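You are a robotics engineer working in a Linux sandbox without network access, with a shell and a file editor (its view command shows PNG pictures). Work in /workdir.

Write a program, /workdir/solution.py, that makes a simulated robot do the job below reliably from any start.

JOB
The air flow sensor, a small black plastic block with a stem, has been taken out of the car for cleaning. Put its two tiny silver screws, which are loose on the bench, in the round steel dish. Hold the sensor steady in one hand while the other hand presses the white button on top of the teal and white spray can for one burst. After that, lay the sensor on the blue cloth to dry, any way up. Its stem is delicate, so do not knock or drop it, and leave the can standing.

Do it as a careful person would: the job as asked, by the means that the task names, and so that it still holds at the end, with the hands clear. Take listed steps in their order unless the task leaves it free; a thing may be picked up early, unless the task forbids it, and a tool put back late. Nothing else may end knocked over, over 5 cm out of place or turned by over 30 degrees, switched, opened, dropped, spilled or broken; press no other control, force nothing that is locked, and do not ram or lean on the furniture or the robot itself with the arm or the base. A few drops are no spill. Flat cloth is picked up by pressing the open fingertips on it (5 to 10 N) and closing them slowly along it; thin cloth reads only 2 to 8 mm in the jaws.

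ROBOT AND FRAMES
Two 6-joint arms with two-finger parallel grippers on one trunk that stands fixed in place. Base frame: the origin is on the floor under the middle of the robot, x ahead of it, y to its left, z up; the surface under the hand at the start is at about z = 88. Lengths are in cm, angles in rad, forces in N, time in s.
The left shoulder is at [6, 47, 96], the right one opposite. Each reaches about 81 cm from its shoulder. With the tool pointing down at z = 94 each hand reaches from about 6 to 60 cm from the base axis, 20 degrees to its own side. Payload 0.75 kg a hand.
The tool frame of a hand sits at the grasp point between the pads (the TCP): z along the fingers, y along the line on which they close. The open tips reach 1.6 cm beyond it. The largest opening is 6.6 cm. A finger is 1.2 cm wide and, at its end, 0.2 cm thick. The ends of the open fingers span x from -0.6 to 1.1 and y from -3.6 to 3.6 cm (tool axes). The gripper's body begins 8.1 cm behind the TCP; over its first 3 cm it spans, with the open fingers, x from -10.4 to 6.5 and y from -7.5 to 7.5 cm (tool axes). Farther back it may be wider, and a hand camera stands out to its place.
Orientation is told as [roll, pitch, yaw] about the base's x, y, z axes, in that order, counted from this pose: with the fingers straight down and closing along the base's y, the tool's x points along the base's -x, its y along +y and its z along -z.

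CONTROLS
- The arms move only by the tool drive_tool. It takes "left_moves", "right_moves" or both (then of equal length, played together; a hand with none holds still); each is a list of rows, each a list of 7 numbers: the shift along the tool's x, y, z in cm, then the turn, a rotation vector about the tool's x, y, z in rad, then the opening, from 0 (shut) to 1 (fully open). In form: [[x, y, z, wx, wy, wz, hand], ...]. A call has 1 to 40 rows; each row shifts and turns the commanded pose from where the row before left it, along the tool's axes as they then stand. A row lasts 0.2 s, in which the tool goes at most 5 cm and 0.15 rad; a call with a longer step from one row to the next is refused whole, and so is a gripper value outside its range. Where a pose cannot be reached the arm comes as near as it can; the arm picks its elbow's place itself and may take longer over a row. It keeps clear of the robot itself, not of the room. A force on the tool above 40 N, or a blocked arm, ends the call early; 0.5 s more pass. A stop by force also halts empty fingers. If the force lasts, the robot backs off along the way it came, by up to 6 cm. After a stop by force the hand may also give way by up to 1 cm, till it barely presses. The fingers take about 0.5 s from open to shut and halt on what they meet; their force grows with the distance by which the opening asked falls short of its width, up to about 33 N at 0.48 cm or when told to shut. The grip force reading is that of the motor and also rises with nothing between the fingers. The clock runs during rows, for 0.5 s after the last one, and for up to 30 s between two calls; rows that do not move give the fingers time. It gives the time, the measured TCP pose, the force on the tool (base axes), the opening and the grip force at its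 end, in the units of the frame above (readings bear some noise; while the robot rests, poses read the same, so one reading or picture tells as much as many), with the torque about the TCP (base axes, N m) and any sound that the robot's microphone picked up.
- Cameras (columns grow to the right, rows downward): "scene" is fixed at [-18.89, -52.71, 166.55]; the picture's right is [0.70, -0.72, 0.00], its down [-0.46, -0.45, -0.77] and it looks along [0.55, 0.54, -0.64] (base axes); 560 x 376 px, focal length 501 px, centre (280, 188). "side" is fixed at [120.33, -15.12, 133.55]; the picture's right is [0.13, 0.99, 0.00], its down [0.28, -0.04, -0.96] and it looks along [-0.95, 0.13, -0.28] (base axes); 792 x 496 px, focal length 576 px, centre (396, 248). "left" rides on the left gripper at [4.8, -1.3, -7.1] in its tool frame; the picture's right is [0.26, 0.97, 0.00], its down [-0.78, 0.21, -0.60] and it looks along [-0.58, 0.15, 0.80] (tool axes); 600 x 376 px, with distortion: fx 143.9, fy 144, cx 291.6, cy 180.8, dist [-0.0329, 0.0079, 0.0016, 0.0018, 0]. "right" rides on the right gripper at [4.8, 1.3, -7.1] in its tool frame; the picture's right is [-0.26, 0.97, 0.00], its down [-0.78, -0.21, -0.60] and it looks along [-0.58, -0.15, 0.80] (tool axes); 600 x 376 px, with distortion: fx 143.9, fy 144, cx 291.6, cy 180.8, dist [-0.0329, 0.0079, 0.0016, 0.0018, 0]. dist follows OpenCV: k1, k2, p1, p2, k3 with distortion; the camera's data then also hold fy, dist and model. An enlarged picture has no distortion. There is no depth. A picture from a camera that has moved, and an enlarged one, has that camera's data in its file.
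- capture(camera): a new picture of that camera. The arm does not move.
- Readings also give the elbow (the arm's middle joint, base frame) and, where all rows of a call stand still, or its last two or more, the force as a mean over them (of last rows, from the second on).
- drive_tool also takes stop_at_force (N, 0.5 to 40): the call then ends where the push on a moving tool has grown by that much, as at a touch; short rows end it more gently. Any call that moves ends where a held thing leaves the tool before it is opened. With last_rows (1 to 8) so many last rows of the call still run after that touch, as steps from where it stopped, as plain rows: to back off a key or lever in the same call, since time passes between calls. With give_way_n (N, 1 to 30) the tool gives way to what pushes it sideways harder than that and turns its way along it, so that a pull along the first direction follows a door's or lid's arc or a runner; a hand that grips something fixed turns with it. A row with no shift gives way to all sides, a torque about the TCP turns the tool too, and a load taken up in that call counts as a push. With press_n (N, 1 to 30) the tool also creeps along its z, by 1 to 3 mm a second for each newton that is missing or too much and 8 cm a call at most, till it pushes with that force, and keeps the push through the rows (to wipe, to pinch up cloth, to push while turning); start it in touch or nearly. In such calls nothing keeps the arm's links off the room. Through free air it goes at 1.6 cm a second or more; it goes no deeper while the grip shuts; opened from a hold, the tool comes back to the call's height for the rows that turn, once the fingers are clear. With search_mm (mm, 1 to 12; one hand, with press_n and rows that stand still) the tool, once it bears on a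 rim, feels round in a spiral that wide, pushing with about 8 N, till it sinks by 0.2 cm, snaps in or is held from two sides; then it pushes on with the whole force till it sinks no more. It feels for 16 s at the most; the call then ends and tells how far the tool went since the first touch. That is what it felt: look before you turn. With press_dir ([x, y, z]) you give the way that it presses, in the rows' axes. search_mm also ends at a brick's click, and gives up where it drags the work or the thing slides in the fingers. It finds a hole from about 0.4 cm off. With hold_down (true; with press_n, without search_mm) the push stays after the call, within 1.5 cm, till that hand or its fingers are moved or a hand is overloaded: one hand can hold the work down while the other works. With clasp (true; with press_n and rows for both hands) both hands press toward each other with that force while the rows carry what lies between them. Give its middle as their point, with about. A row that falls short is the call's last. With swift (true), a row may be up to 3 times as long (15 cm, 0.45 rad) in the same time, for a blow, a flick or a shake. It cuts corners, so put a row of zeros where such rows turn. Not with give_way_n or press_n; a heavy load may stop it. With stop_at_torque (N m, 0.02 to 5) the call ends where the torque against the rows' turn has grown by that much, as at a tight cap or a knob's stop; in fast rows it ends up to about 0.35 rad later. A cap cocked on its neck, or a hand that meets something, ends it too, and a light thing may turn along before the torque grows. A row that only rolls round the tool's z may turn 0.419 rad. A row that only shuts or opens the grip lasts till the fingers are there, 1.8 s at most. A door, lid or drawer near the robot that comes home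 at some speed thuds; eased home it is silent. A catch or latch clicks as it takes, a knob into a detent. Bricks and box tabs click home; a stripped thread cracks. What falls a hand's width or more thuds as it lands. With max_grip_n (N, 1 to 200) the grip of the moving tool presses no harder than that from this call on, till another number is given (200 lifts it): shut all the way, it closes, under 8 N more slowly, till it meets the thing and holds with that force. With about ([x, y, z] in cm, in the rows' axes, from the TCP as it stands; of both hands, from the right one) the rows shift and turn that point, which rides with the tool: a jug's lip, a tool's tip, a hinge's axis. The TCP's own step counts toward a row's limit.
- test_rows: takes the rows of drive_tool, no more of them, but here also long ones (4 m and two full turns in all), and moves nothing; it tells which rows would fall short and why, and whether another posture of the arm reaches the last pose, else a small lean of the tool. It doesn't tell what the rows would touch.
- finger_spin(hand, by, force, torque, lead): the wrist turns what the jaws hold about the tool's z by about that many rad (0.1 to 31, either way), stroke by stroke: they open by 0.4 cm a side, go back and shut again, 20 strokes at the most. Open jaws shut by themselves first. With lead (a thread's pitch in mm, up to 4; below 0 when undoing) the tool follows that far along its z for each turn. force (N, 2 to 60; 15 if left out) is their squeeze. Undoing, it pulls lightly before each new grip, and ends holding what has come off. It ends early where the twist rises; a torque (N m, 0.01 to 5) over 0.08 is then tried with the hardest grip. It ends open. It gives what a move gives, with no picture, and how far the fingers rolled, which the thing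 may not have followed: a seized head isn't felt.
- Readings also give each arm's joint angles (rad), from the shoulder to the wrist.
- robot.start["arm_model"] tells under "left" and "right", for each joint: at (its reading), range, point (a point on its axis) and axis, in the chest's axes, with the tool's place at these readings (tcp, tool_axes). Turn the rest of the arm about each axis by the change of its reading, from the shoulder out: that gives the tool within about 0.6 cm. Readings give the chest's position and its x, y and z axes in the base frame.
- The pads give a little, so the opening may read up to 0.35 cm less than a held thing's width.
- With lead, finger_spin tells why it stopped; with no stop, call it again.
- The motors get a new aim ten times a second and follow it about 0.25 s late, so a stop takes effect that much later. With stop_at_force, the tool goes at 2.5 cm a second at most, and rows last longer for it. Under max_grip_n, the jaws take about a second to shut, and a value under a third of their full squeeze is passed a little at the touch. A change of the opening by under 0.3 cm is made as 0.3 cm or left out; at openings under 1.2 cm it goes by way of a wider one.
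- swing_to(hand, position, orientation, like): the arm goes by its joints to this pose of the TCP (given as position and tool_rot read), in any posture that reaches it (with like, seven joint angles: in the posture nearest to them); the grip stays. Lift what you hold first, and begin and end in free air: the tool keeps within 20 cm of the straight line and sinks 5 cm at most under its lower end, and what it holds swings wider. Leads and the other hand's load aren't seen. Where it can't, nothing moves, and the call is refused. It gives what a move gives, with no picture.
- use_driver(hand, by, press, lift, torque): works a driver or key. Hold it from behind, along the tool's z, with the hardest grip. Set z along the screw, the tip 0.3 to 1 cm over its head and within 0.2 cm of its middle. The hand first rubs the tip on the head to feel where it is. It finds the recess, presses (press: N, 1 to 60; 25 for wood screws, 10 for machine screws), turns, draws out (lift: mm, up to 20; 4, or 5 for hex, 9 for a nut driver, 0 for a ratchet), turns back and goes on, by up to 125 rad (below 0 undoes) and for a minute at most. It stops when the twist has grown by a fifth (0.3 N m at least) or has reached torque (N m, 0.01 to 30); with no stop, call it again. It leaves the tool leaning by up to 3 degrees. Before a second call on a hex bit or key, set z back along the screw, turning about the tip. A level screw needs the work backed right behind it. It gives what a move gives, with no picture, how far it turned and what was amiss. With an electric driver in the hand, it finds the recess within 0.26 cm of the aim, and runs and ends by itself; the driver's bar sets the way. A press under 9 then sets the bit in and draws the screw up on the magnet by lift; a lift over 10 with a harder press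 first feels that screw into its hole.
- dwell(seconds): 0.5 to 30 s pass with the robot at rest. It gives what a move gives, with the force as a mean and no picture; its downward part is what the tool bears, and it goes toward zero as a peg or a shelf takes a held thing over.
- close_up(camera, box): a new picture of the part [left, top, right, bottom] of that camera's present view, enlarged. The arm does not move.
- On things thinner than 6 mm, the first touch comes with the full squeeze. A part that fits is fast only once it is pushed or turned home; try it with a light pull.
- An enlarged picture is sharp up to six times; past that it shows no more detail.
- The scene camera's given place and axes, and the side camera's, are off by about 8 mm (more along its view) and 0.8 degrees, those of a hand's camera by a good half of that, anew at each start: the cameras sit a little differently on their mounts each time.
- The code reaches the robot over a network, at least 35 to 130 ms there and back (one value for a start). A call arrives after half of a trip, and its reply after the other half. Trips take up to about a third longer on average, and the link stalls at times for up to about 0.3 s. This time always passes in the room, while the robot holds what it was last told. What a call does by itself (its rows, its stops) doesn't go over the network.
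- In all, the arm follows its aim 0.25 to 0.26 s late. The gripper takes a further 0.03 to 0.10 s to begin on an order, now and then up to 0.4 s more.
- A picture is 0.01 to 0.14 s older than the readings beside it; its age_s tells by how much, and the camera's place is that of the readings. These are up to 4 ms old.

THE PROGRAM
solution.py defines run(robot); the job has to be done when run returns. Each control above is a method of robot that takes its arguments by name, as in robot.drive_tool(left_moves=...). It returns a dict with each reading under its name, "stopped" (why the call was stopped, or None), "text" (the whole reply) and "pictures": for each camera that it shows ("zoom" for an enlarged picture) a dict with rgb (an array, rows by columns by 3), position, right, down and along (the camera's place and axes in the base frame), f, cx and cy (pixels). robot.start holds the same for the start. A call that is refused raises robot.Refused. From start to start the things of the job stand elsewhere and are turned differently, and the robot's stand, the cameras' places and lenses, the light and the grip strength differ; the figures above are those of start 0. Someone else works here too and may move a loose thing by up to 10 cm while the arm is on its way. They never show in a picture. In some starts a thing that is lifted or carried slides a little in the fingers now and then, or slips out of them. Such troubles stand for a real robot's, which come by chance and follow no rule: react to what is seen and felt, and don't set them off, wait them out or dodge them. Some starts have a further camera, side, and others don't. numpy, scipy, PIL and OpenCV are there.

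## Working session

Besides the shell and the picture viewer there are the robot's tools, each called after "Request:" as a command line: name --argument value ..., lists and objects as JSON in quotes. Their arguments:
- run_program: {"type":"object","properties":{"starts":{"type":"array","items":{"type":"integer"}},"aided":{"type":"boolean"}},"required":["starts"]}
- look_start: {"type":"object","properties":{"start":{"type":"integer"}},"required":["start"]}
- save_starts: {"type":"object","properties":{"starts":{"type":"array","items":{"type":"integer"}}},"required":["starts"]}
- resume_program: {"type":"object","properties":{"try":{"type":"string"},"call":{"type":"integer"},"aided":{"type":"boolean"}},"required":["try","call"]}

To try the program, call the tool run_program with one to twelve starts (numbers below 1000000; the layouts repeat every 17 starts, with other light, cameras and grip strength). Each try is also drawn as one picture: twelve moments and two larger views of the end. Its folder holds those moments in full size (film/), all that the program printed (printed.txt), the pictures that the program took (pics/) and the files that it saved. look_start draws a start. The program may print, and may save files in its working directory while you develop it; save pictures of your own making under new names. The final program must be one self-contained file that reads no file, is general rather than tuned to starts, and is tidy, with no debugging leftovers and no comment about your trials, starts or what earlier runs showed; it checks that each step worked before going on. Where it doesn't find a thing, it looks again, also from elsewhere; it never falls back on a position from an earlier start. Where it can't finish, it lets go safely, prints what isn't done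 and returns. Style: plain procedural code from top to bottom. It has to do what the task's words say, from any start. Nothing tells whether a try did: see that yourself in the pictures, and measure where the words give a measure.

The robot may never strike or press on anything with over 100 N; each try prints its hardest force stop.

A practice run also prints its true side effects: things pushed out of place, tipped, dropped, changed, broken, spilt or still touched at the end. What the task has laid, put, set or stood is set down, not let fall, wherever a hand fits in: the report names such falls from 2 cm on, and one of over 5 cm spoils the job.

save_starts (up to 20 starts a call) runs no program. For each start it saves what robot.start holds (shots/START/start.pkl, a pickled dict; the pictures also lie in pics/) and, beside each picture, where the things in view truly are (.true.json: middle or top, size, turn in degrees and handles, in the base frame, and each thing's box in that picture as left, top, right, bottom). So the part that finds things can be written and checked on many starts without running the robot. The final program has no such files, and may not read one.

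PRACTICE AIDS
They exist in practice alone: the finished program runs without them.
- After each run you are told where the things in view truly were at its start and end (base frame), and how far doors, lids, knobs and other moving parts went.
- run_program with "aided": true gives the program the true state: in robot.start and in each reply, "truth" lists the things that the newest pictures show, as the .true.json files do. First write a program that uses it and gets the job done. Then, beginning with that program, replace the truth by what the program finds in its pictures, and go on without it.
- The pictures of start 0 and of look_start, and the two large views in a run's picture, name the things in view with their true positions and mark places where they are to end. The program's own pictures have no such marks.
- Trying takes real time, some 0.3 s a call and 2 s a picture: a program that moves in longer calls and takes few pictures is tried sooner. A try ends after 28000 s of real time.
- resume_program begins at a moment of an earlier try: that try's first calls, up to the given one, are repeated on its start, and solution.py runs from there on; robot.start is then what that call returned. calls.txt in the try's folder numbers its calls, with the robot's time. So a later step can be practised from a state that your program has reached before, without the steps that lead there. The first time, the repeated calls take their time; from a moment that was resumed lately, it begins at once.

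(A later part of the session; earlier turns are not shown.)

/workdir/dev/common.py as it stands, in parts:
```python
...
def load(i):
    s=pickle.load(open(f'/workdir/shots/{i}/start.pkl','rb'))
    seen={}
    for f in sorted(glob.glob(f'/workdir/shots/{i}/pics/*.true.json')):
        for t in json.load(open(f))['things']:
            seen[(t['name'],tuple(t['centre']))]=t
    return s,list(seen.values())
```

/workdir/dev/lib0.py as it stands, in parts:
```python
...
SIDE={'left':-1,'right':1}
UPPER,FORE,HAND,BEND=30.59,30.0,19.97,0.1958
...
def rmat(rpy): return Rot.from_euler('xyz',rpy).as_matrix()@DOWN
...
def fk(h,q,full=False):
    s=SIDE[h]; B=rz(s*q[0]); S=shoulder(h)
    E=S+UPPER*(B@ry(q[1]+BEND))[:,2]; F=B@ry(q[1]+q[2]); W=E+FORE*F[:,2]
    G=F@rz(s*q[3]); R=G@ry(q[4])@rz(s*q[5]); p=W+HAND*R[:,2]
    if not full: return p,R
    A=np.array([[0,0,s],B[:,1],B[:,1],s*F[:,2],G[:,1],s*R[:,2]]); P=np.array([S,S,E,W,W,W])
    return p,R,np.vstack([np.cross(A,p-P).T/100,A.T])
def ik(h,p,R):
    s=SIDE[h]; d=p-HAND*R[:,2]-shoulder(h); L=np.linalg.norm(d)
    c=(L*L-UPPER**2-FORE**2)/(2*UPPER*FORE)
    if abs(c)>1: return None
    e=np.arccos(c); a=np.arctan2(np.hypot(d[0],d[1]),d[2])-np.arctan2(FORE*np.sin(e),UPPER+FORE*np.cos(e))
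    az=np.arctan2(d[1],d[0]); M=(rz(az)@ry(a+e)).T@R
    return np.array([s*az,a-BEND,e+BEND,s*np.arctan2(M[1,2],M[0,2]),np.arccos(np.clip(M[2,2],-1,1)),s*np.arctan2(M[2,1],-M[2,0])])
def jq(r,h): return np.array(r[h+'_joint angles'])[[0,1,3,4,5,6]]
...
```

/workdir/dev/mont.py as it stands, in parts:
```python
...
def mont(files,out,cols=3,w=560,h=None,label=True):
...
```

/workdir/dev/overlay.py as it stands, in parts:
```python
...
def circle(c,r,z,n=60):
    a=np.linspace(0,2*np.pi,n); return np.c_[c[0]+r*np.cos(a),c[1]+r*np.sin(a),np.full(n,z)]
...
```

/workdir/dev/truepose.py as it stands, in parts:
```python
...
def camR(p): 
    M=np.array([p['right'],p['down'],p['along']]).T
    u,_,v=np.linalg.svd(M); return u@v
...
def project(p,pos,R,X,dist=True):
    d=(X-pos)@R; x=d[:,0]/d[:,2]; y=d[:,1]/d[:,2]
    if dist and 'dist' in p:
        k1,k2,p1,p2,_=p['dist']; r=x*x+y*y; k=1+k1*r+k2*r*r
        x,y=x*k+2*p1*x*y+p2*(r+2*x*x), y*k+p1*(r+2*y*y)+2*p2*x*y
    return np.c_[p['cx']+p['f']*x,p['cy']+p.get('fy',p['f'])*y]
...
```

Request:
run_program --starts '[0]'

```text
start 0: the program ran to its end; ended at 188 s after 172 calls; force stops 0; side effects: none; picture: runs/004_start0/film.png
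truly, at the start (base frame, cm): cross-head screw middle [26.1, -5.8, 88.9], turned -79.0 degrees; steel parts dish middle [52.2, 12.6, 90.1], turned 128.0 degrees; cross-head screw middle [37.7, 1.0, 88.9], turned -1.0 degrees; air flow sensor middle [31.7, -29.6, 91.0], turned -43.0 degrees; spray button middle [37.0, -13.0, 107.3], slid to -0.0 (shut 0.0, open 0.3); shop cloth middle [53.0, -16.0, 88.1], its own corners [[42.1, -7.2, 88.1], [44.3, -26.9, 88.1], [64.0, -24.9, 88.3], [61.9, -5.0, 88.1]], 100% lying open; cross-head screwdriver middle [42.9, -56.8, 89.3], turned -82.0 degrees; torch middle [50.7, -58.0, 90.2], turned -78.0 degrees; sensor cleaner can middle [37.0, -13.0, 97.1], turned -90.0 degrees; data key middle [58.1, 30.0, 90.7], slid to -0.0 (shut 0.0, open 0.2); read key middle [61.1, 31.7, 90.7], slid to -0.0 (shut 0.0, open 0.2); pliers middle [62.5, -50.0, 88.8], turned 80.0 degrees; erase key middle [61.1, 28.3, 90.7], slid to -0.0 (shut 0.0, open 0.2); fault code reader middle [62.3, 30.0, 89.1], turned -90.0 degrees
truly, at the end (base frame, cm): steel parts dish middle [52.2, 12.6, 90.1], turned 128.0 degrees; cross-head screw middle [37.7, 1.0, 88.9], turned -1.0 degrees; air flow sensor middle [31.7, -29.6, 91.0], turned -43.0 degrees; spray button middle [37.0, -13.0, 107.3], slid to -0.0 (shut 0.0, open 0.3); shop cloth middle [53.0, -16.0, 88.1], its own corners [[42.1, -7.2, 88.1], [44.3, -26.9, 88.1], [64.0, -24.9, 88.3], [61.9, -5.0, 88.1]], 100% lying open; torch middle [50.7, -58.0, 90.2], turned -78.0 degrees; cross-head screwdriver middle [42.9, -56.8, 89.3], turned -82.0 degrees; pliers middle [62.5, -50.0, 88.8], turned 80.0 degrees; data key middle [58.1, 30.0, 90.7], slid to -0.0 (shut 0.0, open 0.2); read key middle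 [61.1, 31.7, 90.7], slid to -0.0 (shut 0.0, open 0.2); sensor cleaner can middle [37.0, -13.0, 97.1], turned -90.0 degrees; erase key middle [61.1, 28.3, 90.7], slid to -0.0 (shut 0.0, open 0.2); code reader cord middle [67.1, 42.4, 88.4]; fault code reader middle [62.3, 30.0, 89.1], turned -90.0 degrees; cross-head screwdriver middle [70.6, -22.3, 89.3], turned -104.0 degrees
truly, parts that move: spray button slides from 0 (shut) to 3 (open) mm: -0 at the start, -0 to -0 on the way, -0 at the end; data key slides from 0 (shut) to 2 (open) mm: -0 at the start, -0 to -0 on the way, -0 at the end; read key slides from 0 (shut) to 2 (open) mm: -0 at the start, -0 to -0 on the way, -0 at the end; erase key slides from 0 (shut) to 2 (open) mm: -0 at the start, -0 to -0 on the way, -0 at the end
right cmd [ 45. -35. 113.] err [ 0.02 -0.19 -0.19] F [-19.7, -6.6, -14.6] w 6.59 0.1 None 2.4
right cmd [ 45. -35. 113.] err [ 0.   -0.05 -0.06] F [-2.9, -0.7, -0.7] w 6.59 0.1 None 6.3
right cmd [ 45. -35. 113.] err [-0.05 -0.02 -0.01] F [-11.4, -3.9, -6.3] w 6.59 0.1 None 8.9
right cmd [ 45. -35. 117.] err [ 0.04  0.02 -0.13] F [-21.0, -7.0, -18.7] w 6.59 0.0 None 10.0
right cmd [ 33.2 -31.6 104. ] err [ 0.44 -0.02 -0.45] F [14.2, 6.4, 6.0] w 6.59 0.1 None 12.0
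right cmd [ 33.2 -29.6 100. ] err [0.2  0.   0.51] F [3.7, 0.5, 8.2] w 6.59 0.0 None 13.4
right cmd [ 33.2 -29.6 104. ] err [-0.01 -0.06 -0.86] F [-3.1, -2.7, -8.7] w 6.59 0.0 None 14.6
right cmd [ 32.8  -32.62 102.  ] err [ 0.14  0.18 -0.38] F [10.8, 5.7, 2.3] w 6.59 0.1 None 16.7
right cmd [ 32.8  -30.62  98.  ] err [0.12 0.06 0.27] F [3.6, -0.4, 8.0] w 6.59 0.0 None 18.1
right cmd [ 32.8  -30.62 102.  ] err [-0.1   0.08 -1.25] F [0.7, -0.6, -10.1] w 6.59 0.0 None 19.2
right cmd [ 28.99 -31.6  103.62] err [ 0.07  0.08 -0.23] F [8.6, 9.0, 6.3] w 6.59 0.0 None 21.4
right cmd [ 28.99 -29.6   99.62] err [ 0.05 -0.05  0.25] F [1.4, 0.7, 8.1] w 6.59 0.1 None 22.8
right cmd [ 28.99 -29.6  103.62] err [-0.15 -0.12 -1.01] F [1.4, 0.8, -10.0] w 6.59 0.2 None 24.0
right cmd [ 30.01 -29.47 103.62] err [-0.21 -0.05 -0.16] F [-6.9, -10.6, -6.7] w 6.59 0.0 None 26.2
right cmd [ 30.01 -27.47  99.62] err [0.17 0.01 0.13] F [0.0, -0.6, 5.2] w 6.59 0.1 None 27.6
right cmd [ 30.01 -27.47 103.62] err [ 0.12  0.05 -1.08] F [0.8, -2.1, -9.1] w 6.59 0.1 None 28.8
right cmd [ 31.96 -29.58 103.86] err [-0.15 -0.06 -0.15] F [-10.6, -11.3, -7.3] w 6.59 0.1 None 30.8
right cmd [ 31.96 -27.58  99.86] err [0.18 0.03 0.25] F [2.5, 0.6, 7.0] w 6.59 0.1 None 32.1
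right cmd [ 31.96 -27.58 103.86] err [ 0.06  0.07 -1.01] F [-3.0, -5.1, -8.6] w 6.59 0.1 None 33.3
right cmd [ 33.23 -30.03 103.82] err [-0.25  0.03 -0.13] F [-11.6, -5.8, -8.8] w 6.59 0.0 None 38.3
right cmd [ 33.23 -28.03  99.82] err [0.14 0.04 0.39] F [1.8, 0.7, 5.7] w 6.59 0.0 None 39.7
right cmd [ 33.23 -28.03 103.82] err [ 0.   -0.03 -0.9 ] F [-3.1, -3.6, -8.4] w 6.59 0.0 None 40.9
right cmd [ 33.85 -33.6  102.44] err [ 0.2   0.16 -0.57] F [14.4, 6.5, 5.6] w 6.59 0.1 None 44.1
right cmd [ 33.85 -31.6   98.44] err [ 0.15 -0.12  0.19] F [2.3, 0.0, 7.0] w 6.59 0.1 None 45.5
right cmd [ 35. -45. 108.] err [ 0.07  0.3  -1.04] F [-0.1, 0.9, -9.5] w 6.59 0.2 None 47.6
```

```bash
cd /workdir/dev; python3 -c "
from overlay import *; from mont import mont
import lib0
L=pickle.load(open('../runs/004_start0/log.pkl','rb'))
Z=[];last=None
for r in L:
    if 'cmd' in r: last=r
    elif 'zoom' in r['pictures']: Z.append((r['pictures']['zoom'],last))
ims=[]
for k,(p,r) in enumerate(Z[:3]):
    P,R=np.array(r['right_position']),rmat(r['right_tool_rot'])
    im=cv2.convertScaleAbs(p['rgb'][:,:,::-1],alpha=1.8); im=cv2.resize(im,None,fx=1.5,fy=1.5,interpolation=cv2.INTER_CUBIC)
    ax=[1,0,0][k]
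    if k<2:
      for a in range(-12,13,2):
        for z in range(-26,3,2):
            X=np.zeros(3); X[ax]=a; X[2]=z
            uv=project(p,p['position'],camR(p),(P+R@X)[None])[0]*1.5
            cv2.circle(im,tuple(uv.astype(int)),2,(0,0,255) if a and z else (0,255,255),-1)
    ims.append(im[:,300:900])
cv2.imwrite('m.png',np.hstack(ims))
mont([z[0]['rgb'][:,:,::-1] for z in Z[3:]],'m2.png',3,600)
"
```

```text
(no output)
```

View /workdir/dev/m.png

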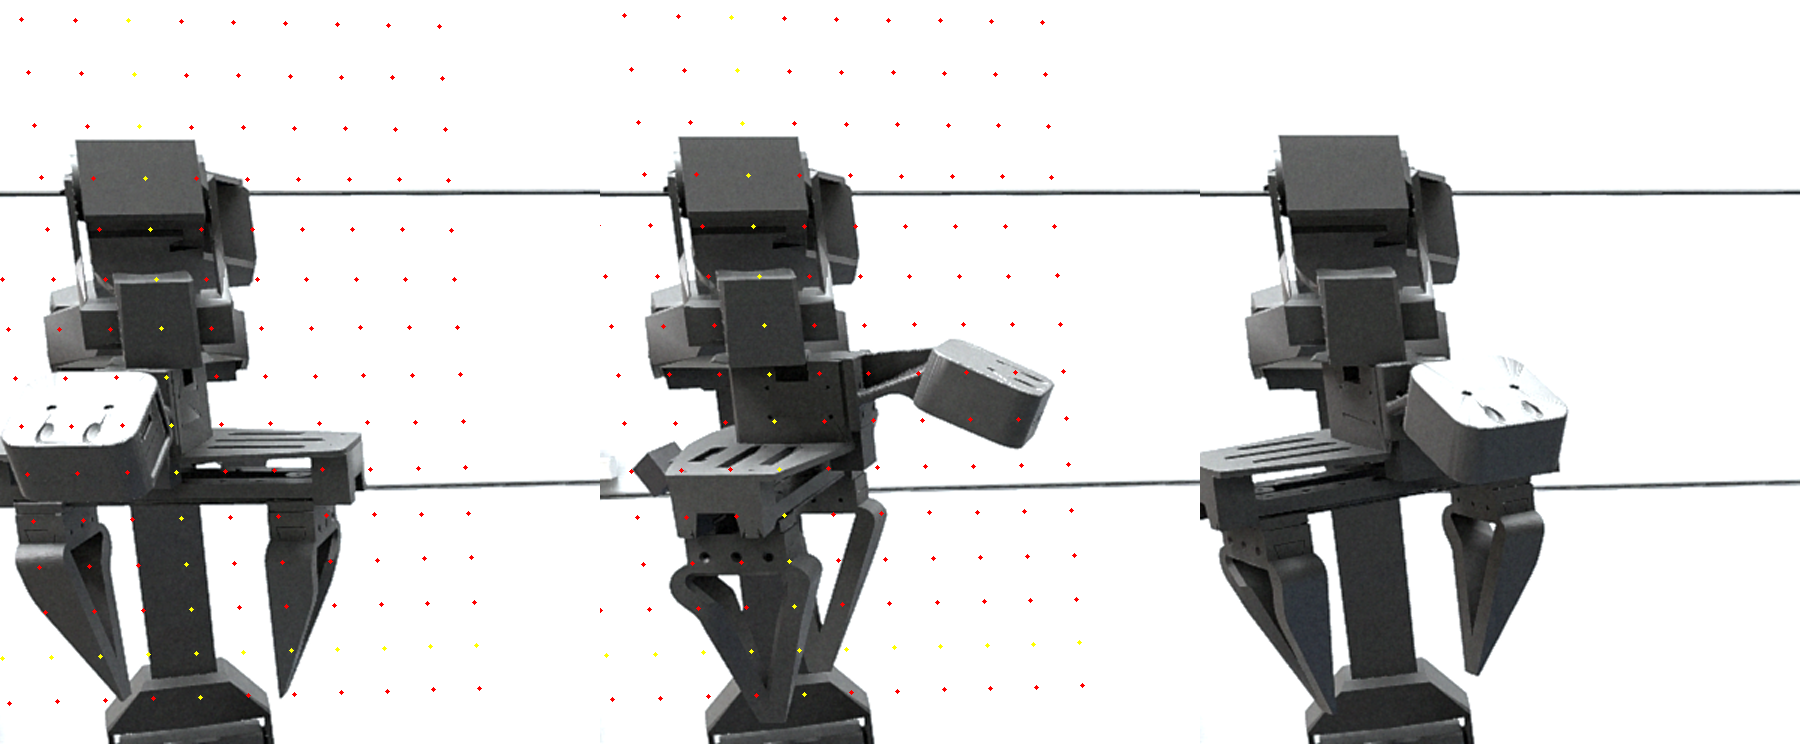

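View /workdir/dev/m2.png

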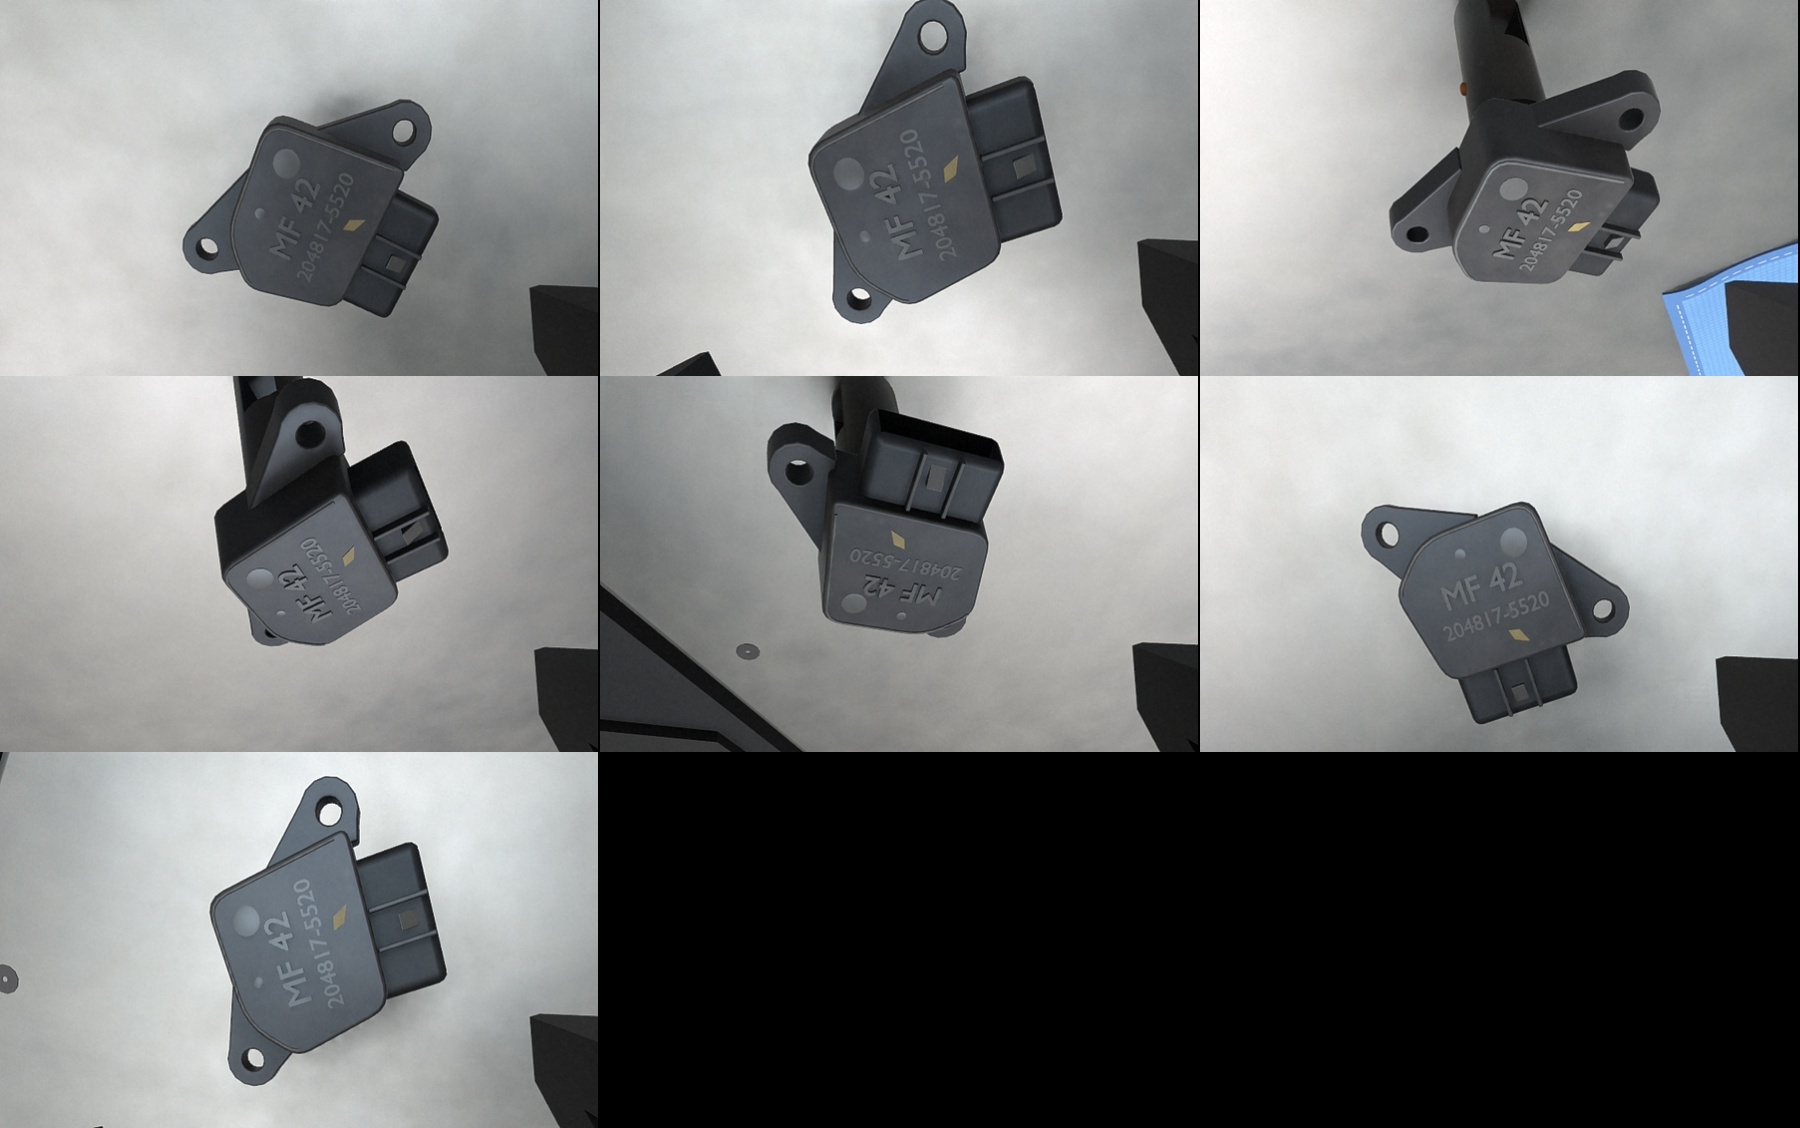

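```bash
cd /workdir/dev; cat > jan.py <<'E'
import pickle,numpy as np,sys
from lib0 import *
np.set_printoptions(precision=3,suppress=True,linewidth=220)
L=[r for r in pickle.load(open(sys.argv[1],'rb')) if 'cmd' in r]
D=[]
for r in L:
    h,p,R=r['cmd']; qc=ik(h,p,R); q=jq(r,h); pp,RR,J=fk(h,q,True)
    tau=J.T@np.r_[r[h+'_wrist_force'],r[h+'_ft_torque']]
    D.append((h,qc,q,tau,pp-r[h+'_position']))
print('fk err',np.mean([d[4] for d in D],0),np.std([d[4] for d in D],0))
for d in D[25:52]+D[-13:]: print(d[0][0],d[1],'  ',((d[1]-d[2])*1000).round().astype(int),'  ',d[3].round(2))
for h in SIDE:
  for j in range(6):
    A=np.array([[d[1][j]-d[2][j],1,np.sin(d[2][1]+BEND),np.sin(d[2][1]+d[2][2]),np.sin(d[2][1]+d[2][2]+d[2][4])] for d in D if d[0]==h]); b=np.array([d[3][j] for d in D if d[0]==h])
    x=np.linalg.lstsq(A,b,rcond=None)[0]; print(h,j,x,np.std(A@x-b).round(3),np.std(b).round(2))
E
python3 jan.py ../runs/004_start0/log.pkl
```

```text
fk err [-0.01   0.001  0.008] [0.021 0.03  0.035]
l [ 0.349  0.118  1.634 -0.242  1.236 -0.056]    [  7  12 -12  -5 -10  -2]    [-0.8   0.86  4.46  0.31  3.09  0.08]
l [ 0.389  0.158  1.674 -0.202  1.276 -0.016]    [2 8 5 7 0 3]    [ 0.36 -2.42 -2.09 -0.22 -0.5  -0.05]
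l [ 0.379  0.148  1.664 -0.212  1.266 -0.026]    [ -5  -2  -5   3 -10  -5]    [-0.39  1.27  3.77  0.37  2.14  0.04]
l [ 0.369  0.138  1.654 -0.222  1.256 -0.036]    [ -3 -12  -4   0  -9  -3]    [0.13 1.4  1.25 0.33 0.53 0.08]
l [ 0.359  0.128  1.644 -0.232  1.246 -0.046]    [ -2 -22 -11   0  -5  -1]    [0.57 2.86 2.18 0.67 0.15 0.06]
l [ 0.349  0.118  1.634 -0.242  1.236 -0.056]    [ -5 -29  -8   2  -8  -9]    [0.48 2.99 2.16 0.67 0.42 0.05]
l [ 0.339  0.108  1.624 -0.252  1.226 -0.066]    [ -3 -30  -4   3  -8  -3]    [ 0.71  2.65  0.35  0.39 -0.7  -0.04]
l [ 0.329  0.098  1.614 -0.262  1.216 -0.076]    [ -4 -33   0   0 -16  -6]    [0.42 3.1  1.84 0.6  0.03 0.08]
l [ 0.309  0.078  1.594 -0.282  1.196 -0.096]    [ -5 -30  -5  -4 -12  -7]    [0.3  3.03 1.82 0.58 0.24 0.12]
l [ 0.329  0.098  1.614 -0.262  1.216 -0.076]    [ -4 -10   8   9   0  -3]    [ 0.31 -1.22 -3.23 -0.36 -2.02 -0.04]
l [ 0.349  0.118  1.634 -0.242  1.236 -0.056]    [-9  3  7  8  0 -7]    [-0.23 -2.34 -1.95 -0.44 -0.56 -0.01]
l [ 0.359  0.128  1.644 -0.232  1.246 -0.046]    [-4  4  5  5  2 -6]    [-0.5  -1.71 -0.65 -0.4   0.04 -0.04]
l [ 0.369  0.138  1.654 -0.222  1.256 -0.036]    [-1  4  8  3 -6  2]    [-0.6  -1.59 -0.58 -0.48  0.05 -0.03]
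l [ 0.181  0.187  1.686 -0.628  0.836  0.914]    [ -2   5  -3 -10 -12  10]    [-1.03 -0.23  3.24  0.44  2.48  0.03]
l [ 0.221  0.147  1.646 -0.588  0.796  0.954]    [  3 -31  -9   4  -9   5]    [-0.5   3.39  2.1   0.16  0.6  -0.1 ]
l [ 0.211  0.157  1.656 -0.598  0.806  0.944]    [  0 -21   1  -6   1   2]    [ 0.64  0.49 -1.94 -0.01 -1.45  0.13]
l [ 0.201  0.167  1.666 -0.608  0.816  0.934]    [-1 -9  3 -2  6 -1]    [ 0.77 -1.56 -3.35 -0.34 -1.93  0.07]
l [ 0.191  0.177  1.676 -0.618  0.826  0.924]    [-1  1  2 -2  2 -5]    [ 0.35 -1.65 -2.56 -0.25 -1.34  0.09]
l [ 0.181  0.187  1.686 -0.628  0.836  0.914]    [  1   5   7 -12   2   8]    [ 0.5  -2.58 -2.26 -0.23 -0.81  0.08]
l [ 0.171  0.197  1.696 -0.638  0.846  0.904]    [ -2   5   8 -11   1   2]    [ 0.4  -2.8  -2.39 -0.29 -0.88  0.1 ]
l [ 0.161  0.207  1.706 -0.648  0.856  0.894]    [-1  5  6 -6  3  4]    [ 0.31 -2.68 -1.98 -0.21 -0.47  0.11]
l [ 0.141  0.227  1.726 -0.668  0.876  0.874]    [-2  4  9 -7  3  3]    [-0.04 -2.04 -1.52 -0.22 -0.45  0.09]
l [ 0.161  0.207  1.706 -0.648  0.856  0.894]    [  4 -16  -4  -4  -8  14]    [-0.91  2.13  3.08  0.31  1.51 -0.09]
l [ 0.181  0.187  1.686 -0.628  0.836  0.914]    [  3 -29 -10  -1  -9   6]    [ 0.21  3.84  2.28  0.44  0.32 -0.08]
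l [ 0.191  0.177  1.676 -0.618  0.826  0.924]    [  3 -34  -3  -4  -8   6]    [ 0.28  2.78 -0.39  0.1  -0.95  0.05]
l [ 0.201  0.167  1.666 -0.608  0.816  0.934]    [  0 -32 -10  -1  -8   5]    [ 0.04  3.78  2.28  0.35  0.45 -0.09]
l [ 0.275 -0.264  2.064 -0.073  1.105 -0.066]    [ -1 -20   8   0   2  -7]    [ 0.12  0.25 -4.01 -0.14 -3.07  0.  ]
r [ 0.099 -0.087  1.575  0.091  1.449  0.17 ]    [  3   9 -17  -5  13   6]    [ 0.52  1.28  5.11  0.01  2.7  -0.03]
r [ 0.139 -0.047  1.535  0.051  1.409  0.21 ]    [-4  5 -8  0 -5 -1]    [-0.21  1.38  5.42 -0.22  3.53 -0.06]
r [ 0.129 -0.057  1.545  0.061  1.419  0.2  ]    [-12  -5   4   9  -2 -11]    [ 0.42 -0.01  0.46  0.15  0.05  0.02]
r [ 0.119 -0.067  1.555  0.071  1.429  0.19 ]    [-14 -15  14  13  -2 -14]    [ 0.44 -0.57 -2.66  0.27 -1.89  0.04]
r [ 0.109 -0.077  1.565  0.081  1.439  0.18 ]    [ -8 -23   6   6   3 -10]    [ 0.29 -0.08 -4.29  0.25 -3.36  0.03]
r [ 0.099 -0.087  1.575  0.091  1.449  0.17 ]    [ -9 -26  13   5  -1  -6]    [ 0.14 -0.92 -5.87  0.3  -4.04  0.03]
r [ 0.089 -0.097  1.585  0.101  1.459  0.16 ]    [-14 -24  12  12  -2 -15]    [ 0.32 -0.38 -5.25  0.36 -3.89  0.  ]
r [ 0.079 -0.107  1.595  0.111  1.469  0.15 ]    [ -7 -21   8   3   1  -9]    [ 0.35 -0.7  -5.74  0.5  -4.03  0.01]
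r [ 0.059 -0.127  1.615  0.131  1.489  0.13 ]    [ -7 -24  15   9  -5 -10]    [ 0.14 -0.54 -4.76  0.31 -3.34 -0.02]
r [ 0.079 -0.107  1.595  0.111  1.469  0.15 ]    [  0  -4  -4   1 -11   0]    [-0.29  1.42  3.17 -0.3   1.79 -0.02]
r [ 0.099 -0.087  1.575  0.091  1.449  0.17 ]    [-4  9 -6  4 -8  2]    [-0.17  1.77  5.53 -0.35  3.34 -0.05]
r [ 0.109 -0.077  1.565  0.081  1.439  0.18 ]    [ -1   3  -2   2 -13  -2]    [ 0.07  1.25  5.14 -0.15  3.31 -0.01]
r [ 0.119 -0.067  1.555  0.071  1.429  0.19 ]    [ -3   1   2   5 -14   0]    [-0.14  1.44  5.61 -0.27  3.63 -0.05]
left 0 [-39.583  -2.431  -0.246   2.403   0.664] 0.383 0.41
left 1 [-127.873    9.114   -1.314   -9.008   -2.992] 1.128 2.24
left 2 [-260.519    2.571    2.16    -2.371   -2.487] 1.528 2.46
left 3 [-17.281  -0.089   0.289   0.271  -0.768] 0.253 0.27
left 4 [-87.685  14.986   0.707 -15.518  -2.334] 1.061 1.19
left 5 [-2.45   0.749  0.008 -0.756 -0.001] 0.051 0.05
right 0 [16.057 -4.477  0.144  4.476  0.901] 0.398 0.44
right 1 [ 41.647 -10.377   1.567  11.181   0.56 ] 1.325 1.46
right 2 [-400.384   -2.886    5.438    2.525    0.426] 2.511 4.69
right 3 [53.175 -6.751  0.164  6.556 -0.309] 0.397 0.46
right 4 [ -1.118  35.583   1.373 -36.294   0.973] 2.878 2.95
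right 5 [-3.472 -0.232  0.03   0.21  -0.026] 0.04 0.04
```

```bash
cd /workdir/dev; cat > sens0.py <<'E'
from overlay import *; from mont import mont
L=pickle.load(open('../runs/004_start0/log.pkl','rb'))
Z=[r['pictures']['zoom'] for r in L if 'cmd' not in r and 'zoom' in r['pictures']][3:]
def ortho(p,c,z,yaw,half=3.5,res=100):
    g=np.arange(-half,half,1/res); u,v=np.meshgrid(g,-g)
    X=np.stack([u,v,0*u],-1).reshape(-1,3)@rv([0,0,yaw]).T+[c[0],c[1],z]
    uv=project(p,p['position'],camR(p),X).astype(np.float32).reshape(len(g),len(g),2)
    im=cv2.remap(p['rgb'][:,:,::-1],uv[...,0],uv[...,1],cv2.INTER_CUBIC)
    for k in np.arange(-3,3.1,.5):
        for j in np.arange(-3,3.1,.5): cv2.circle(im,(int((k+half)*res),int((j+half)*res)),2,(0,0,255) if k and j else (0,255,255),-1)
    return im
a=ortho(Z[6],[31.7,-29.6],94.0,np.radians(-43)); 
b=cv2.imread('../runs/002_start0/pics/009_zoom.png')[80:480,220:620]; b=cv2.convertScaleAbs(cv2.resize(b,(700,700),interpolation=cv2.INTER_CUBIC),alpha=1.7)
cv2.imwrite('m.png',np.hstack([a,b]))
E
python3 sens0.py
```

```text
(no output)
```

View /workdir/dev/m.png

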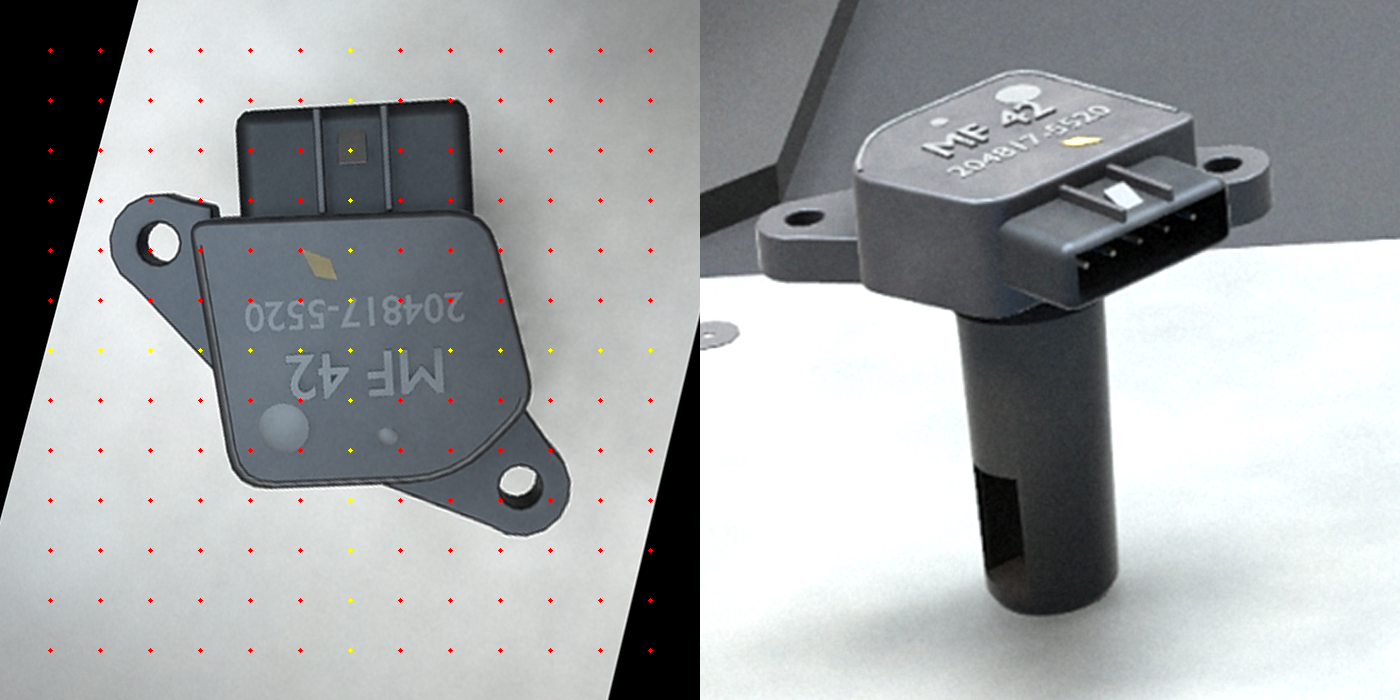

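```bash
cd /workdir/dev; cat > motion.py <<'E'
import numpy as np
import cv2
from scipy import ndimage
from scipy.spatial.transform import Rotation

BENCH = 88.0
HANDS = ("left", "right")
MIRROR = {"left": -1, "right": 1}
UPPER_ARM, FOREARM, HAND, ELBOW_BEND = 30.59, 30.0, 19.97, 0.1958
JOINT_LOW = np.array([-2.9, -1.7, 0.72, -2.9, 0.25, -2.95])
JOINT_HIGH = np.array([2.9, 1.15, 3.0, 2.9, 2.13, 2.95])
JOINT_FRICTION = np.array([0.003, 0.017, 0.008, 0.005, 0.005, 0.005])
FULL_OPENING, TIP = 6.6, 1.6
DOWN = np.diag([-1.0, 1.0, -1.0])
UP = np.array([0.0, 0.0, 1.0])
DISH_FLOOR, DISH_RIM, DISH_RADIUS = 1.35, 4.2, 7.4
arms = {}
things = {}


class Setback(Exception):
    """A step did not go as planned."""


def turn_x(a):
    return np.array([[1, 0, 0], [0, np.cos(a), -np.sin(a)], [0, np.sin(a), np.cos(a)]])


def turn_y(a):
    return np.array([[np.cos(a), 0, np.sin(a)], [0, 1, 0], [-np.sin(a), 0, np.cos(a)]])


def turn_z(a):
    return np.array([[np.cos(a), -np.sin(a), 0], [np.sin(a), np.cos(a), 0], [0, 0, 1]])


def turn_by(vector):
    return Rotation.from_rotvec(vector).as_matrix()


def turn_between(a, b):
    return Rotation.from_matrix(a.T @ b).as_rotvec()


def pointing(heading, tilt):
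    return turn_z(heading) @ turn_y(-tilt) @ DOWN


def shoulder(hand):
    return np.array([6.0, -47.0 * MIRROR[hand], 96.0])


def links(hand, q):
    s = MIRROR[hand]
    waist = turn_z(s * q[0])
    elbow = shoulder(hand) + UPPER_ARM * (waist @ turn_y(q[1] + ELBOW_BEND))[:, 2]
    forearm = waist @ turn_y(q[1] + q[2])
    wrist = elbow + FOREARM * forearm[:, 2]
    axes = forearm @ turn_z(s * q[3]) @ turn_y(q[4]) @ turn_z(s * q[5])
    return elbow, wrist, wrist + HAND * axes[:, 2], axes


def tool_pose(hand, q):
    return links(hand, q)[2:]


def joints_for(hand, place, axes):
    s = MIRROR[hand]
    d = place - HAND * axes[:, 2] - shoulder(hand)
    c = (d @ d - UPPER_ARM ** 2 - FOREARM ** 2) / (2 * UPPER_ARM * FOREARM)
    bend = np.arccos(np.clip(c, -1, 1))
    lean = np.arctan2(np.hypot(d[0], d[1]), d[2]) - np.arctan2(FOREARM * np.sin(bend), UPPER_ARM + FOREARM * np.cos(bend))
    heading = np.arctan2(d[1], d[0])
    m = (turn_z(heading) @ turn_y(lean + bend)).T @ axes
    return np.array([s * heading, lean - ELBOW_BEND, bend + ELBOW_BEND, s * np.arctan2(m[1, 2], m[0, 2]),
                     np.arccos(np.clip(m[2, 2], -1, 1)), s * np.arctan2(m[2, 1], -m[2, 0])])


def joint_room(q):
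    return min((q - JOINT_LOW).min(), (JOINT_HIGH - q).min())


FINGER_BALLS = np.array([[0.4, 0.15, 1.35, 0.25], [0.5, 0.5, 0.0, 0.55], [0.8, 0.9, -1.8, 0.95],
                         [1.2, 1.45, -4.0, 1.45], [0.8, 1.2, -6.0, 1.3]])
BODY_BALLS = np.array([[0, y, -8.3, 2.7] for y in (-5.4, -2.7, 0, 2.7, 5.4)]
                      + [[4.8, 0, -9.3, 2.3], [-7.0, 0, -11.6, 2.8], [-9.0, 0, -10.6, 2.8],
                         [0, 0, -12.5, 3.6], [0, 0, -16, 4.2], [0, 0, -20, 4.0]])


def arm_balls(hand, q, width):
    elbow, wrist, place, axes = links(hand, q)
    finger = FINGER_BALLS + [0, width / 2, 0, 0]
    tool = np.vstack([finger * [a, b, 1, 1] for a in (1, -1) for b in (1, -1)] + [BODY_BALLS])
    forearm = wrist + np.linspace(0.15, 1, 7)[:, None] * (elbow - wrist)
    return np.vstack([tool[:, :3] @ axes.T + place, forearm]), np.r_[tool[:, 3], np.full(7, 4.0)]


def gap_to_ring(points, centre, inner, outer, top):
    r = np.hypot(*(points[:, :2] - centre[:2]).T)
    return np.hypot(np.maximum(0, np.maximum(r - outer, inner - r)), np.maximum(0, points[:, 2] - BENCH - top))


def clearance(hand, q, width, touching=()):
    points, radii = arm_balls(hand, q, width)
    fingers = 4 * len(FINGER_BALLS)
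    gaps = {"bench": points[:, 2] - BENCH}
    for name, centre in things.items():
        if name == "can":
            gaps[name] = np.minimum(gap_to_ring(points, centre, 0, 3.4, 17), gap_to_ring(points, centre, 0, 1.7, 20))
        elif name == "dish":
            gaps[name] = gap_to_ring(points, centre, DISH_RADIUS - 1.2, DISH_RADIUS + 0.1, DISH_RIM)
        elif name == "sensor":
            gaps[name] = gap_to_ring(points, centre, 0, 3.0, 6.1)
        elif name.startswith("screw"):
            gaps[name] = gap_to_ring(points, centre, 0, 0.4, 1.7)
    least = min((gap - radii)[fingers if name in touching else 0:].min() for name, gap in gaps.items())
    other = HANDS[1 - HANDS.index(hand)]
    there, sizes = arm_balls(other, arms[other]["q"], arms[other]["width"])
    return min(least, (np.linalg.norm(points[:, None] - there, axis=2) - radii[:, None] - sizes).min() - 1.0)


def note(reply):
    for hand in HANDS:
        arm = arms[hand]
        arm["q"] = np.array(reply[hand + "_joint angles"])[[0, 1, 3, 4, 5, 6]]
        arm["place"] = np.array(reply[hand + "_position"])
        arm["axes"] = Rotation.from_euler("xyz", reply[hand + "_tool_rot"]).as_matrix() @ DOWN
        arm["width"] = reply[hand + "_gripper_width"]
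        arm["force"] = np.array(reply[hand + "_wrist_force"])


def wake_arms(robot):
    for hand in HANDS:
        arms[hand] = {"sag": np.array([0, -0.01, 0, 0, 0, 0.0]), "opening": 1.0, "mount": np.zeros(3)}
    note(robot.start)
    for hand in HANDS:
        arms[hand]["aim"] = joints_for(hand, arms[hand]["place"], arms[hand]["axes"])


def drive(robot, hand, aims, openings=None, **options):
    arm = arms[hand]
    openings = [arm["opening"]] * len(aims) if openings is None else openings
    for first in range(0, len(aims), 40):
        rows = []
        for aim, opening in zip(aims[first:first + 40], openings[first:first + 40]):
            (p0, r0), (p1, r1) = tool_pose(hand, arm["aim"]), tool_pose(hand, aim)
            rows.append([float(v) for v in (*(r0.T @ (p1 - p0)), *turn_between(r0, r1), opening)])
            arm["aim"], arm["opening"] = aim, opening
        reply = robot.drive_tool(**{hand + "_moves": rows}, **options)
        note(reply)
        if reply["stopped"]:
            arm["aim"] = arm["q"] + arm["sag"]
            raise Setback(f"the {hand} arm was stopped: {reply['stopped']}")
    return reply


def steps_between(hand, q0, q1, pace):
    poses = [tool_pose(hand, q) for q in np.linspace(q0, q1, 7)]
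    shift = max(np.linalg.norm(b[0] - a[0]) for a, b in zip(poses, poses[1:]))
    turn = max(np.linalg.norm(turn_between(a[1], b[1])) for a, b in zip(poses, poses[1:]))
    count = int(np.ceil(6 * max(shift / pace, turn / min(0.12, 0.06 * pace), 1e-3)))
    return list(np.linspace(q0, q1, count + 1)[1:])


def follow(robot, hand, path, pace=3.0):
    arm = arms[hand]
    aims, q, way = [arm["aim"]], arm["q"], np.zeros(6)
    for goal in path:
        way = np.sign(goal - q) * (np.abs(goal - q) > 0.002)
        lead = arm["sag"] + way * JOINT_FRICTION
        aims += steps_between(hand, aims[-1], q + lead, 3.0)
        aims += steps_between(hand, aims[-1], goal + lead, pace)
        q = goal
    reply = drive(robot, hand, aims[1:] + [aims[-1]])
    arm["sag"] = arm["sag"] + q - arm["q"]
    return reply


def reach(robot, hand, place, axes, pace=1.5, within=0.2):
    goal = joints_for(hand, place, axes)
    for _ in range(4):
        follow(robot, hand, [goal], pace)
        if np.linalg.norm(arms[hand]["place"] - place) < within:
            break


def set_fingers(robot, hand, width, rows=1, **options):
    arm = arms[hand]
    openings = list(np.linspace(arm["opening"], width / FULL_OPENING, rows + 1)[1:]) + [width / FULL_OPENING] * 2
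    return drive(robot, hand, [arm["aim"]] * len(openings), openings, **options)


def path_clearance(hand, path, width):
    return min(clearance(hand, q, width) for a, b in zip(path, path[1:])
               for q in np.linspace(a, b, int(np.abs(b - a)[:5].max() / 0.05 + abs(b - a)[5] / 0.2) + 2))


def travel(robot, hand, goal, pace=3.0, load=0.0):
    arm = arms[hand]
    start, width = arm["q"], arm["width"]
    wanted = min(3.0 + load, clearance(hand, start, width) - 0.2, clearance(hand, goal, width) - 0.2)
    paths = [[start, goal]]
    for lift in (5, 10, 16, 23):
        for back in (0, 8, 16):
            raised = []
            for q in (start, goal):
                place, axes = tool_pose(hand, q)
                outward = (place - shoulder(hand)) * [1, 1, 0]
                raised.append(joints_for(hand, place + lift * UP - back * outward / np.linalg.norm(outward), axes))
            raised = [np.clip(q, JOINT_LOW, JOINT_HIGH) for q in raised]
            paths += [[start, raised[1], goal], [start, raised[0], goal], [start, *raised, goal]]
    for path in paths:
        if path_clearance(hand, path, width) >= wanted:
            return follow(robot, hand, path[1:], pace)
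    raise Setback(f"no clear way for the {hand} arm")
E
cat > shim.py <<'E'

import pickle as _pickle
class _Spy:
    def __init__(s,r): s.r=r; s.start=r.start; s.Refused=r.Refused; s.log=[]; s.truth={}; s.n=0; s.keep(r.start)
    def keep(s,r):
        if 'truth' in r: s.last_truth=r['truth']
    def __getattr__(s,k):
        f=getattr(s.r,k)
        def g(**a):
            r=f(**a); s.n+=1; s.keep(r)
            e={x:y for x,y in r.items() if x!='pictures'}; e['call']=(k,a); e['n']=s.n; e['tag']=TAG[0]
            e['pictures']={c:dict(p) for c,p in r.get('pictures',{}).items()}
            e['arms']={h:dict(v) for h,v in arms.items()}; e['things']=dict(things)
            s.log.append(e); return r
        return g
TAG=['']
_run=run
def run(robot):
    np.set_printoptions(precision=2,suppress=True,linewidth=200)
    spy=_Spy(robot)
    try: _run(spy)
    finally: _pickle.dump({'start':robot.start,'log':spy.log},open('log.pkl','wb'))
E
cat > exp1.py <<'E'

def zoom(robot,cam,X,half):
    if cam in HANDS:
        a=arms[cam]; s=MIRROR[cam]
        pos=a['place']+a['axes']@[4.8,1.3*s,-7.1]; Rc=a['axes']@np.array([[-0.256*s,0.967,0],[-0.776,-0.205*s,-0.596],[-0.577,-0.153*s,0.802]]).T
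        f,cx,cy,W,H=143.9,291.6,180.8,600,376
    else:
        p=robot.start['pictures'][cam]; pos=p['position']; Rc=np.array([p['right'],p['down'],p['along']]).T; f,cx,cy=p['f'],p['cx'],p['cy']; H,W=p['rgb'].shape[:2]
    d=(X-pos)@Rc; u=cx+f*d[0]/d[2]; v=cy+f*d[1]/d[2]
    hh=np.clip(f*half/d[2],H/12,H/2); w=hh*W/H
    u=np.clip(u,w,W-w); v=np.clip(v,hh,H-hh)
    return robot.close_up(camera=cam,box=[int(u-w),int(v-hh),int(u+w),int(v+hh)])
def best(hands,target,width,touching,tilts,back=8,pref=0.3):
    out=[]
    for h in hands:
        for hd in np.radians(np.arange(-180,180,15)):
            for t in np.radians(tilts):
                R=pointing(hd,t); P=target-1.0*R[:,2]; q=joints_for(h,P,R); q2=joints_for(h,P-back*R[:,2],R)
                room=min(joint_room(q),joint_room(q2))
                if room<0: continue
                c=min(clearance(h,q,width,touching),clearance(h,q2,width,touching))
                out.append((min(c,2.5)+2*min(room,0.4)-abs(t-pref)-0.3*abs(q[5])-0.3*abs(q[3]),h,P,R,np.degrees(hd),np.degrees(t),c,room))
    o=max(out,key=lambda o:o[0]); print('best',o[1],o[2],np.round(o[4:],2)); return o[1:4]
def show(h,tag,r=None):
    a=arms[h]; print(tag,h,'at',a['place'],'F',a['force'],'w',a['width'],'sag',(a['sag']*1000).round(),'lead',((a['aim']-a['q'])*1000).round(), r and [l for l in r['text'].split('\n') if 'ound' in l or 'hear' in l])
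def run(robot):
    wake_arms(robot); T=robot.start['truth']
    get=lambda n:[np.array(t['centre']) for t in T if t['name']==n]
    things['can']=get('sensor cleaner can')[0]; things['dish']=get('steel parts dish')[0]; things['sensor']=get('air flow sensor')[0]
    for i,c in enumerate(get('cross-head screw')): things[f'screw{i}']=c
    home={h:arms[h]['q'] for h in HANDS}
    for h in HANDS:
        TAG[0]='tips'; zoom(robot,h,arms[h]['place']+arms[h]['axes']@[0,0,1.6],4)
    for name in [n for n in things if 'screw' in n]:
        S=things[name]*[1,1,0]+[0,0,89.5]
        h,P,R=best(['left'],S,3.0,('bench',name),[0,10,20,30,38,45])
        travel(robot,h,joints_for(h,P-9*R[:,2],R)); set_fingers(robot,h,3.0); show(h,'hover')
        TAG[0]='screw9'; zoom(robot,h,S,5)
        reach(robot,h,P-3.5*R[:,2],R); show(h,'near'); TAG[0]='screw3'; zoom(robot,h,S,2.5)
        reach(robot,h,P,R,0.7); show(h,'down'); TAG[0]='screw0'; zoom(robot,h,S,2.2)
        set_fingers(robot,h,0,6); show(h,'shut'); del things[name]
        follow(robot,h,[joints_for(h,P+6*UP,R)],1.5); show(h,'up'); TAG[0]='held'; zoom(robot,h,arms[h]['place']+R[:,2],2.2)
        D=things['dish']*[1,1,0]+[0,0,89.5+DISH_FLOOR+0.3]
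        _,P,R=best([h],D,1.5,('bench',),[0,10,20,30,38,45])
        travel(robot,h,joints_for(h,P+6*UP,R),2.0); show(h,'over'); TAG[0]='dish'; zoom(robot,h,D,9)
        reach(robot,h,P,R,0.7); show(h,'in'); set_fingers(robot,h,2.0,4)
        follow(robot,h,[joints_for(h,P+6*UP,R)],1.5); TAG[0]='indish'; zoom(robot,h,D,5)
    h='left'
    B=things['can']*[1,1,0]+[0,0,108]
    hd=np.arctan2(*(B-shoulder(h))[[1,0]])
    for t in np.radians(np.arange(20,80,2)):
        R=pointing(hd,t); P=B-R@[0.6,0,1.6]; q=joints_for(h,P,R)
        if q[2]>0.88 and q[4]<2: break
    print('press tilt',np.degrees(t),q)
    travel(robot,h,joints_for(h,P-9*R[:,2]+2*UP,R)); TAG[0]='button9'; zoom(robot,h,B-2*UP,5)
    reach(robot,h,P-2*R[:,2]+2*UP,R); TAG[0]='button3'; zoom(robot,h,B-1*UP,3.5)
    set_fingers(robot,h,0); reach(robot,h,P+1*UP,R); zoom(robot,h,B,3); show(h,'above')
    TAG[0]='press'
    sag=arms[h]['sag']; lead=sag+JOINT_FRICTION*np.sign(joints_for(h,P-UP,R)-joints_for(h,P,R))
    for d in [0.5,0,-0.5,-1,-1.5,-2,-2.5,-3,-3.5,-4]:
        q=joints_for(h,P+d*UP,R)
        r=drive(robot,h,[q+lead]*2); show(h,f'press {d}',r)
        if d==-2: print(r['text'])
        if d in (0,-2,-4): zoom(robot,'side',B,5)
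    follow(robot,h,[joints_for(h,P+4*UP,R)],1.5); show(h,'off')
    travel(robot,h,home[h])
E
cat motion.py exp1.py shim.py > ../solution.py
```

```text
(no output)
```

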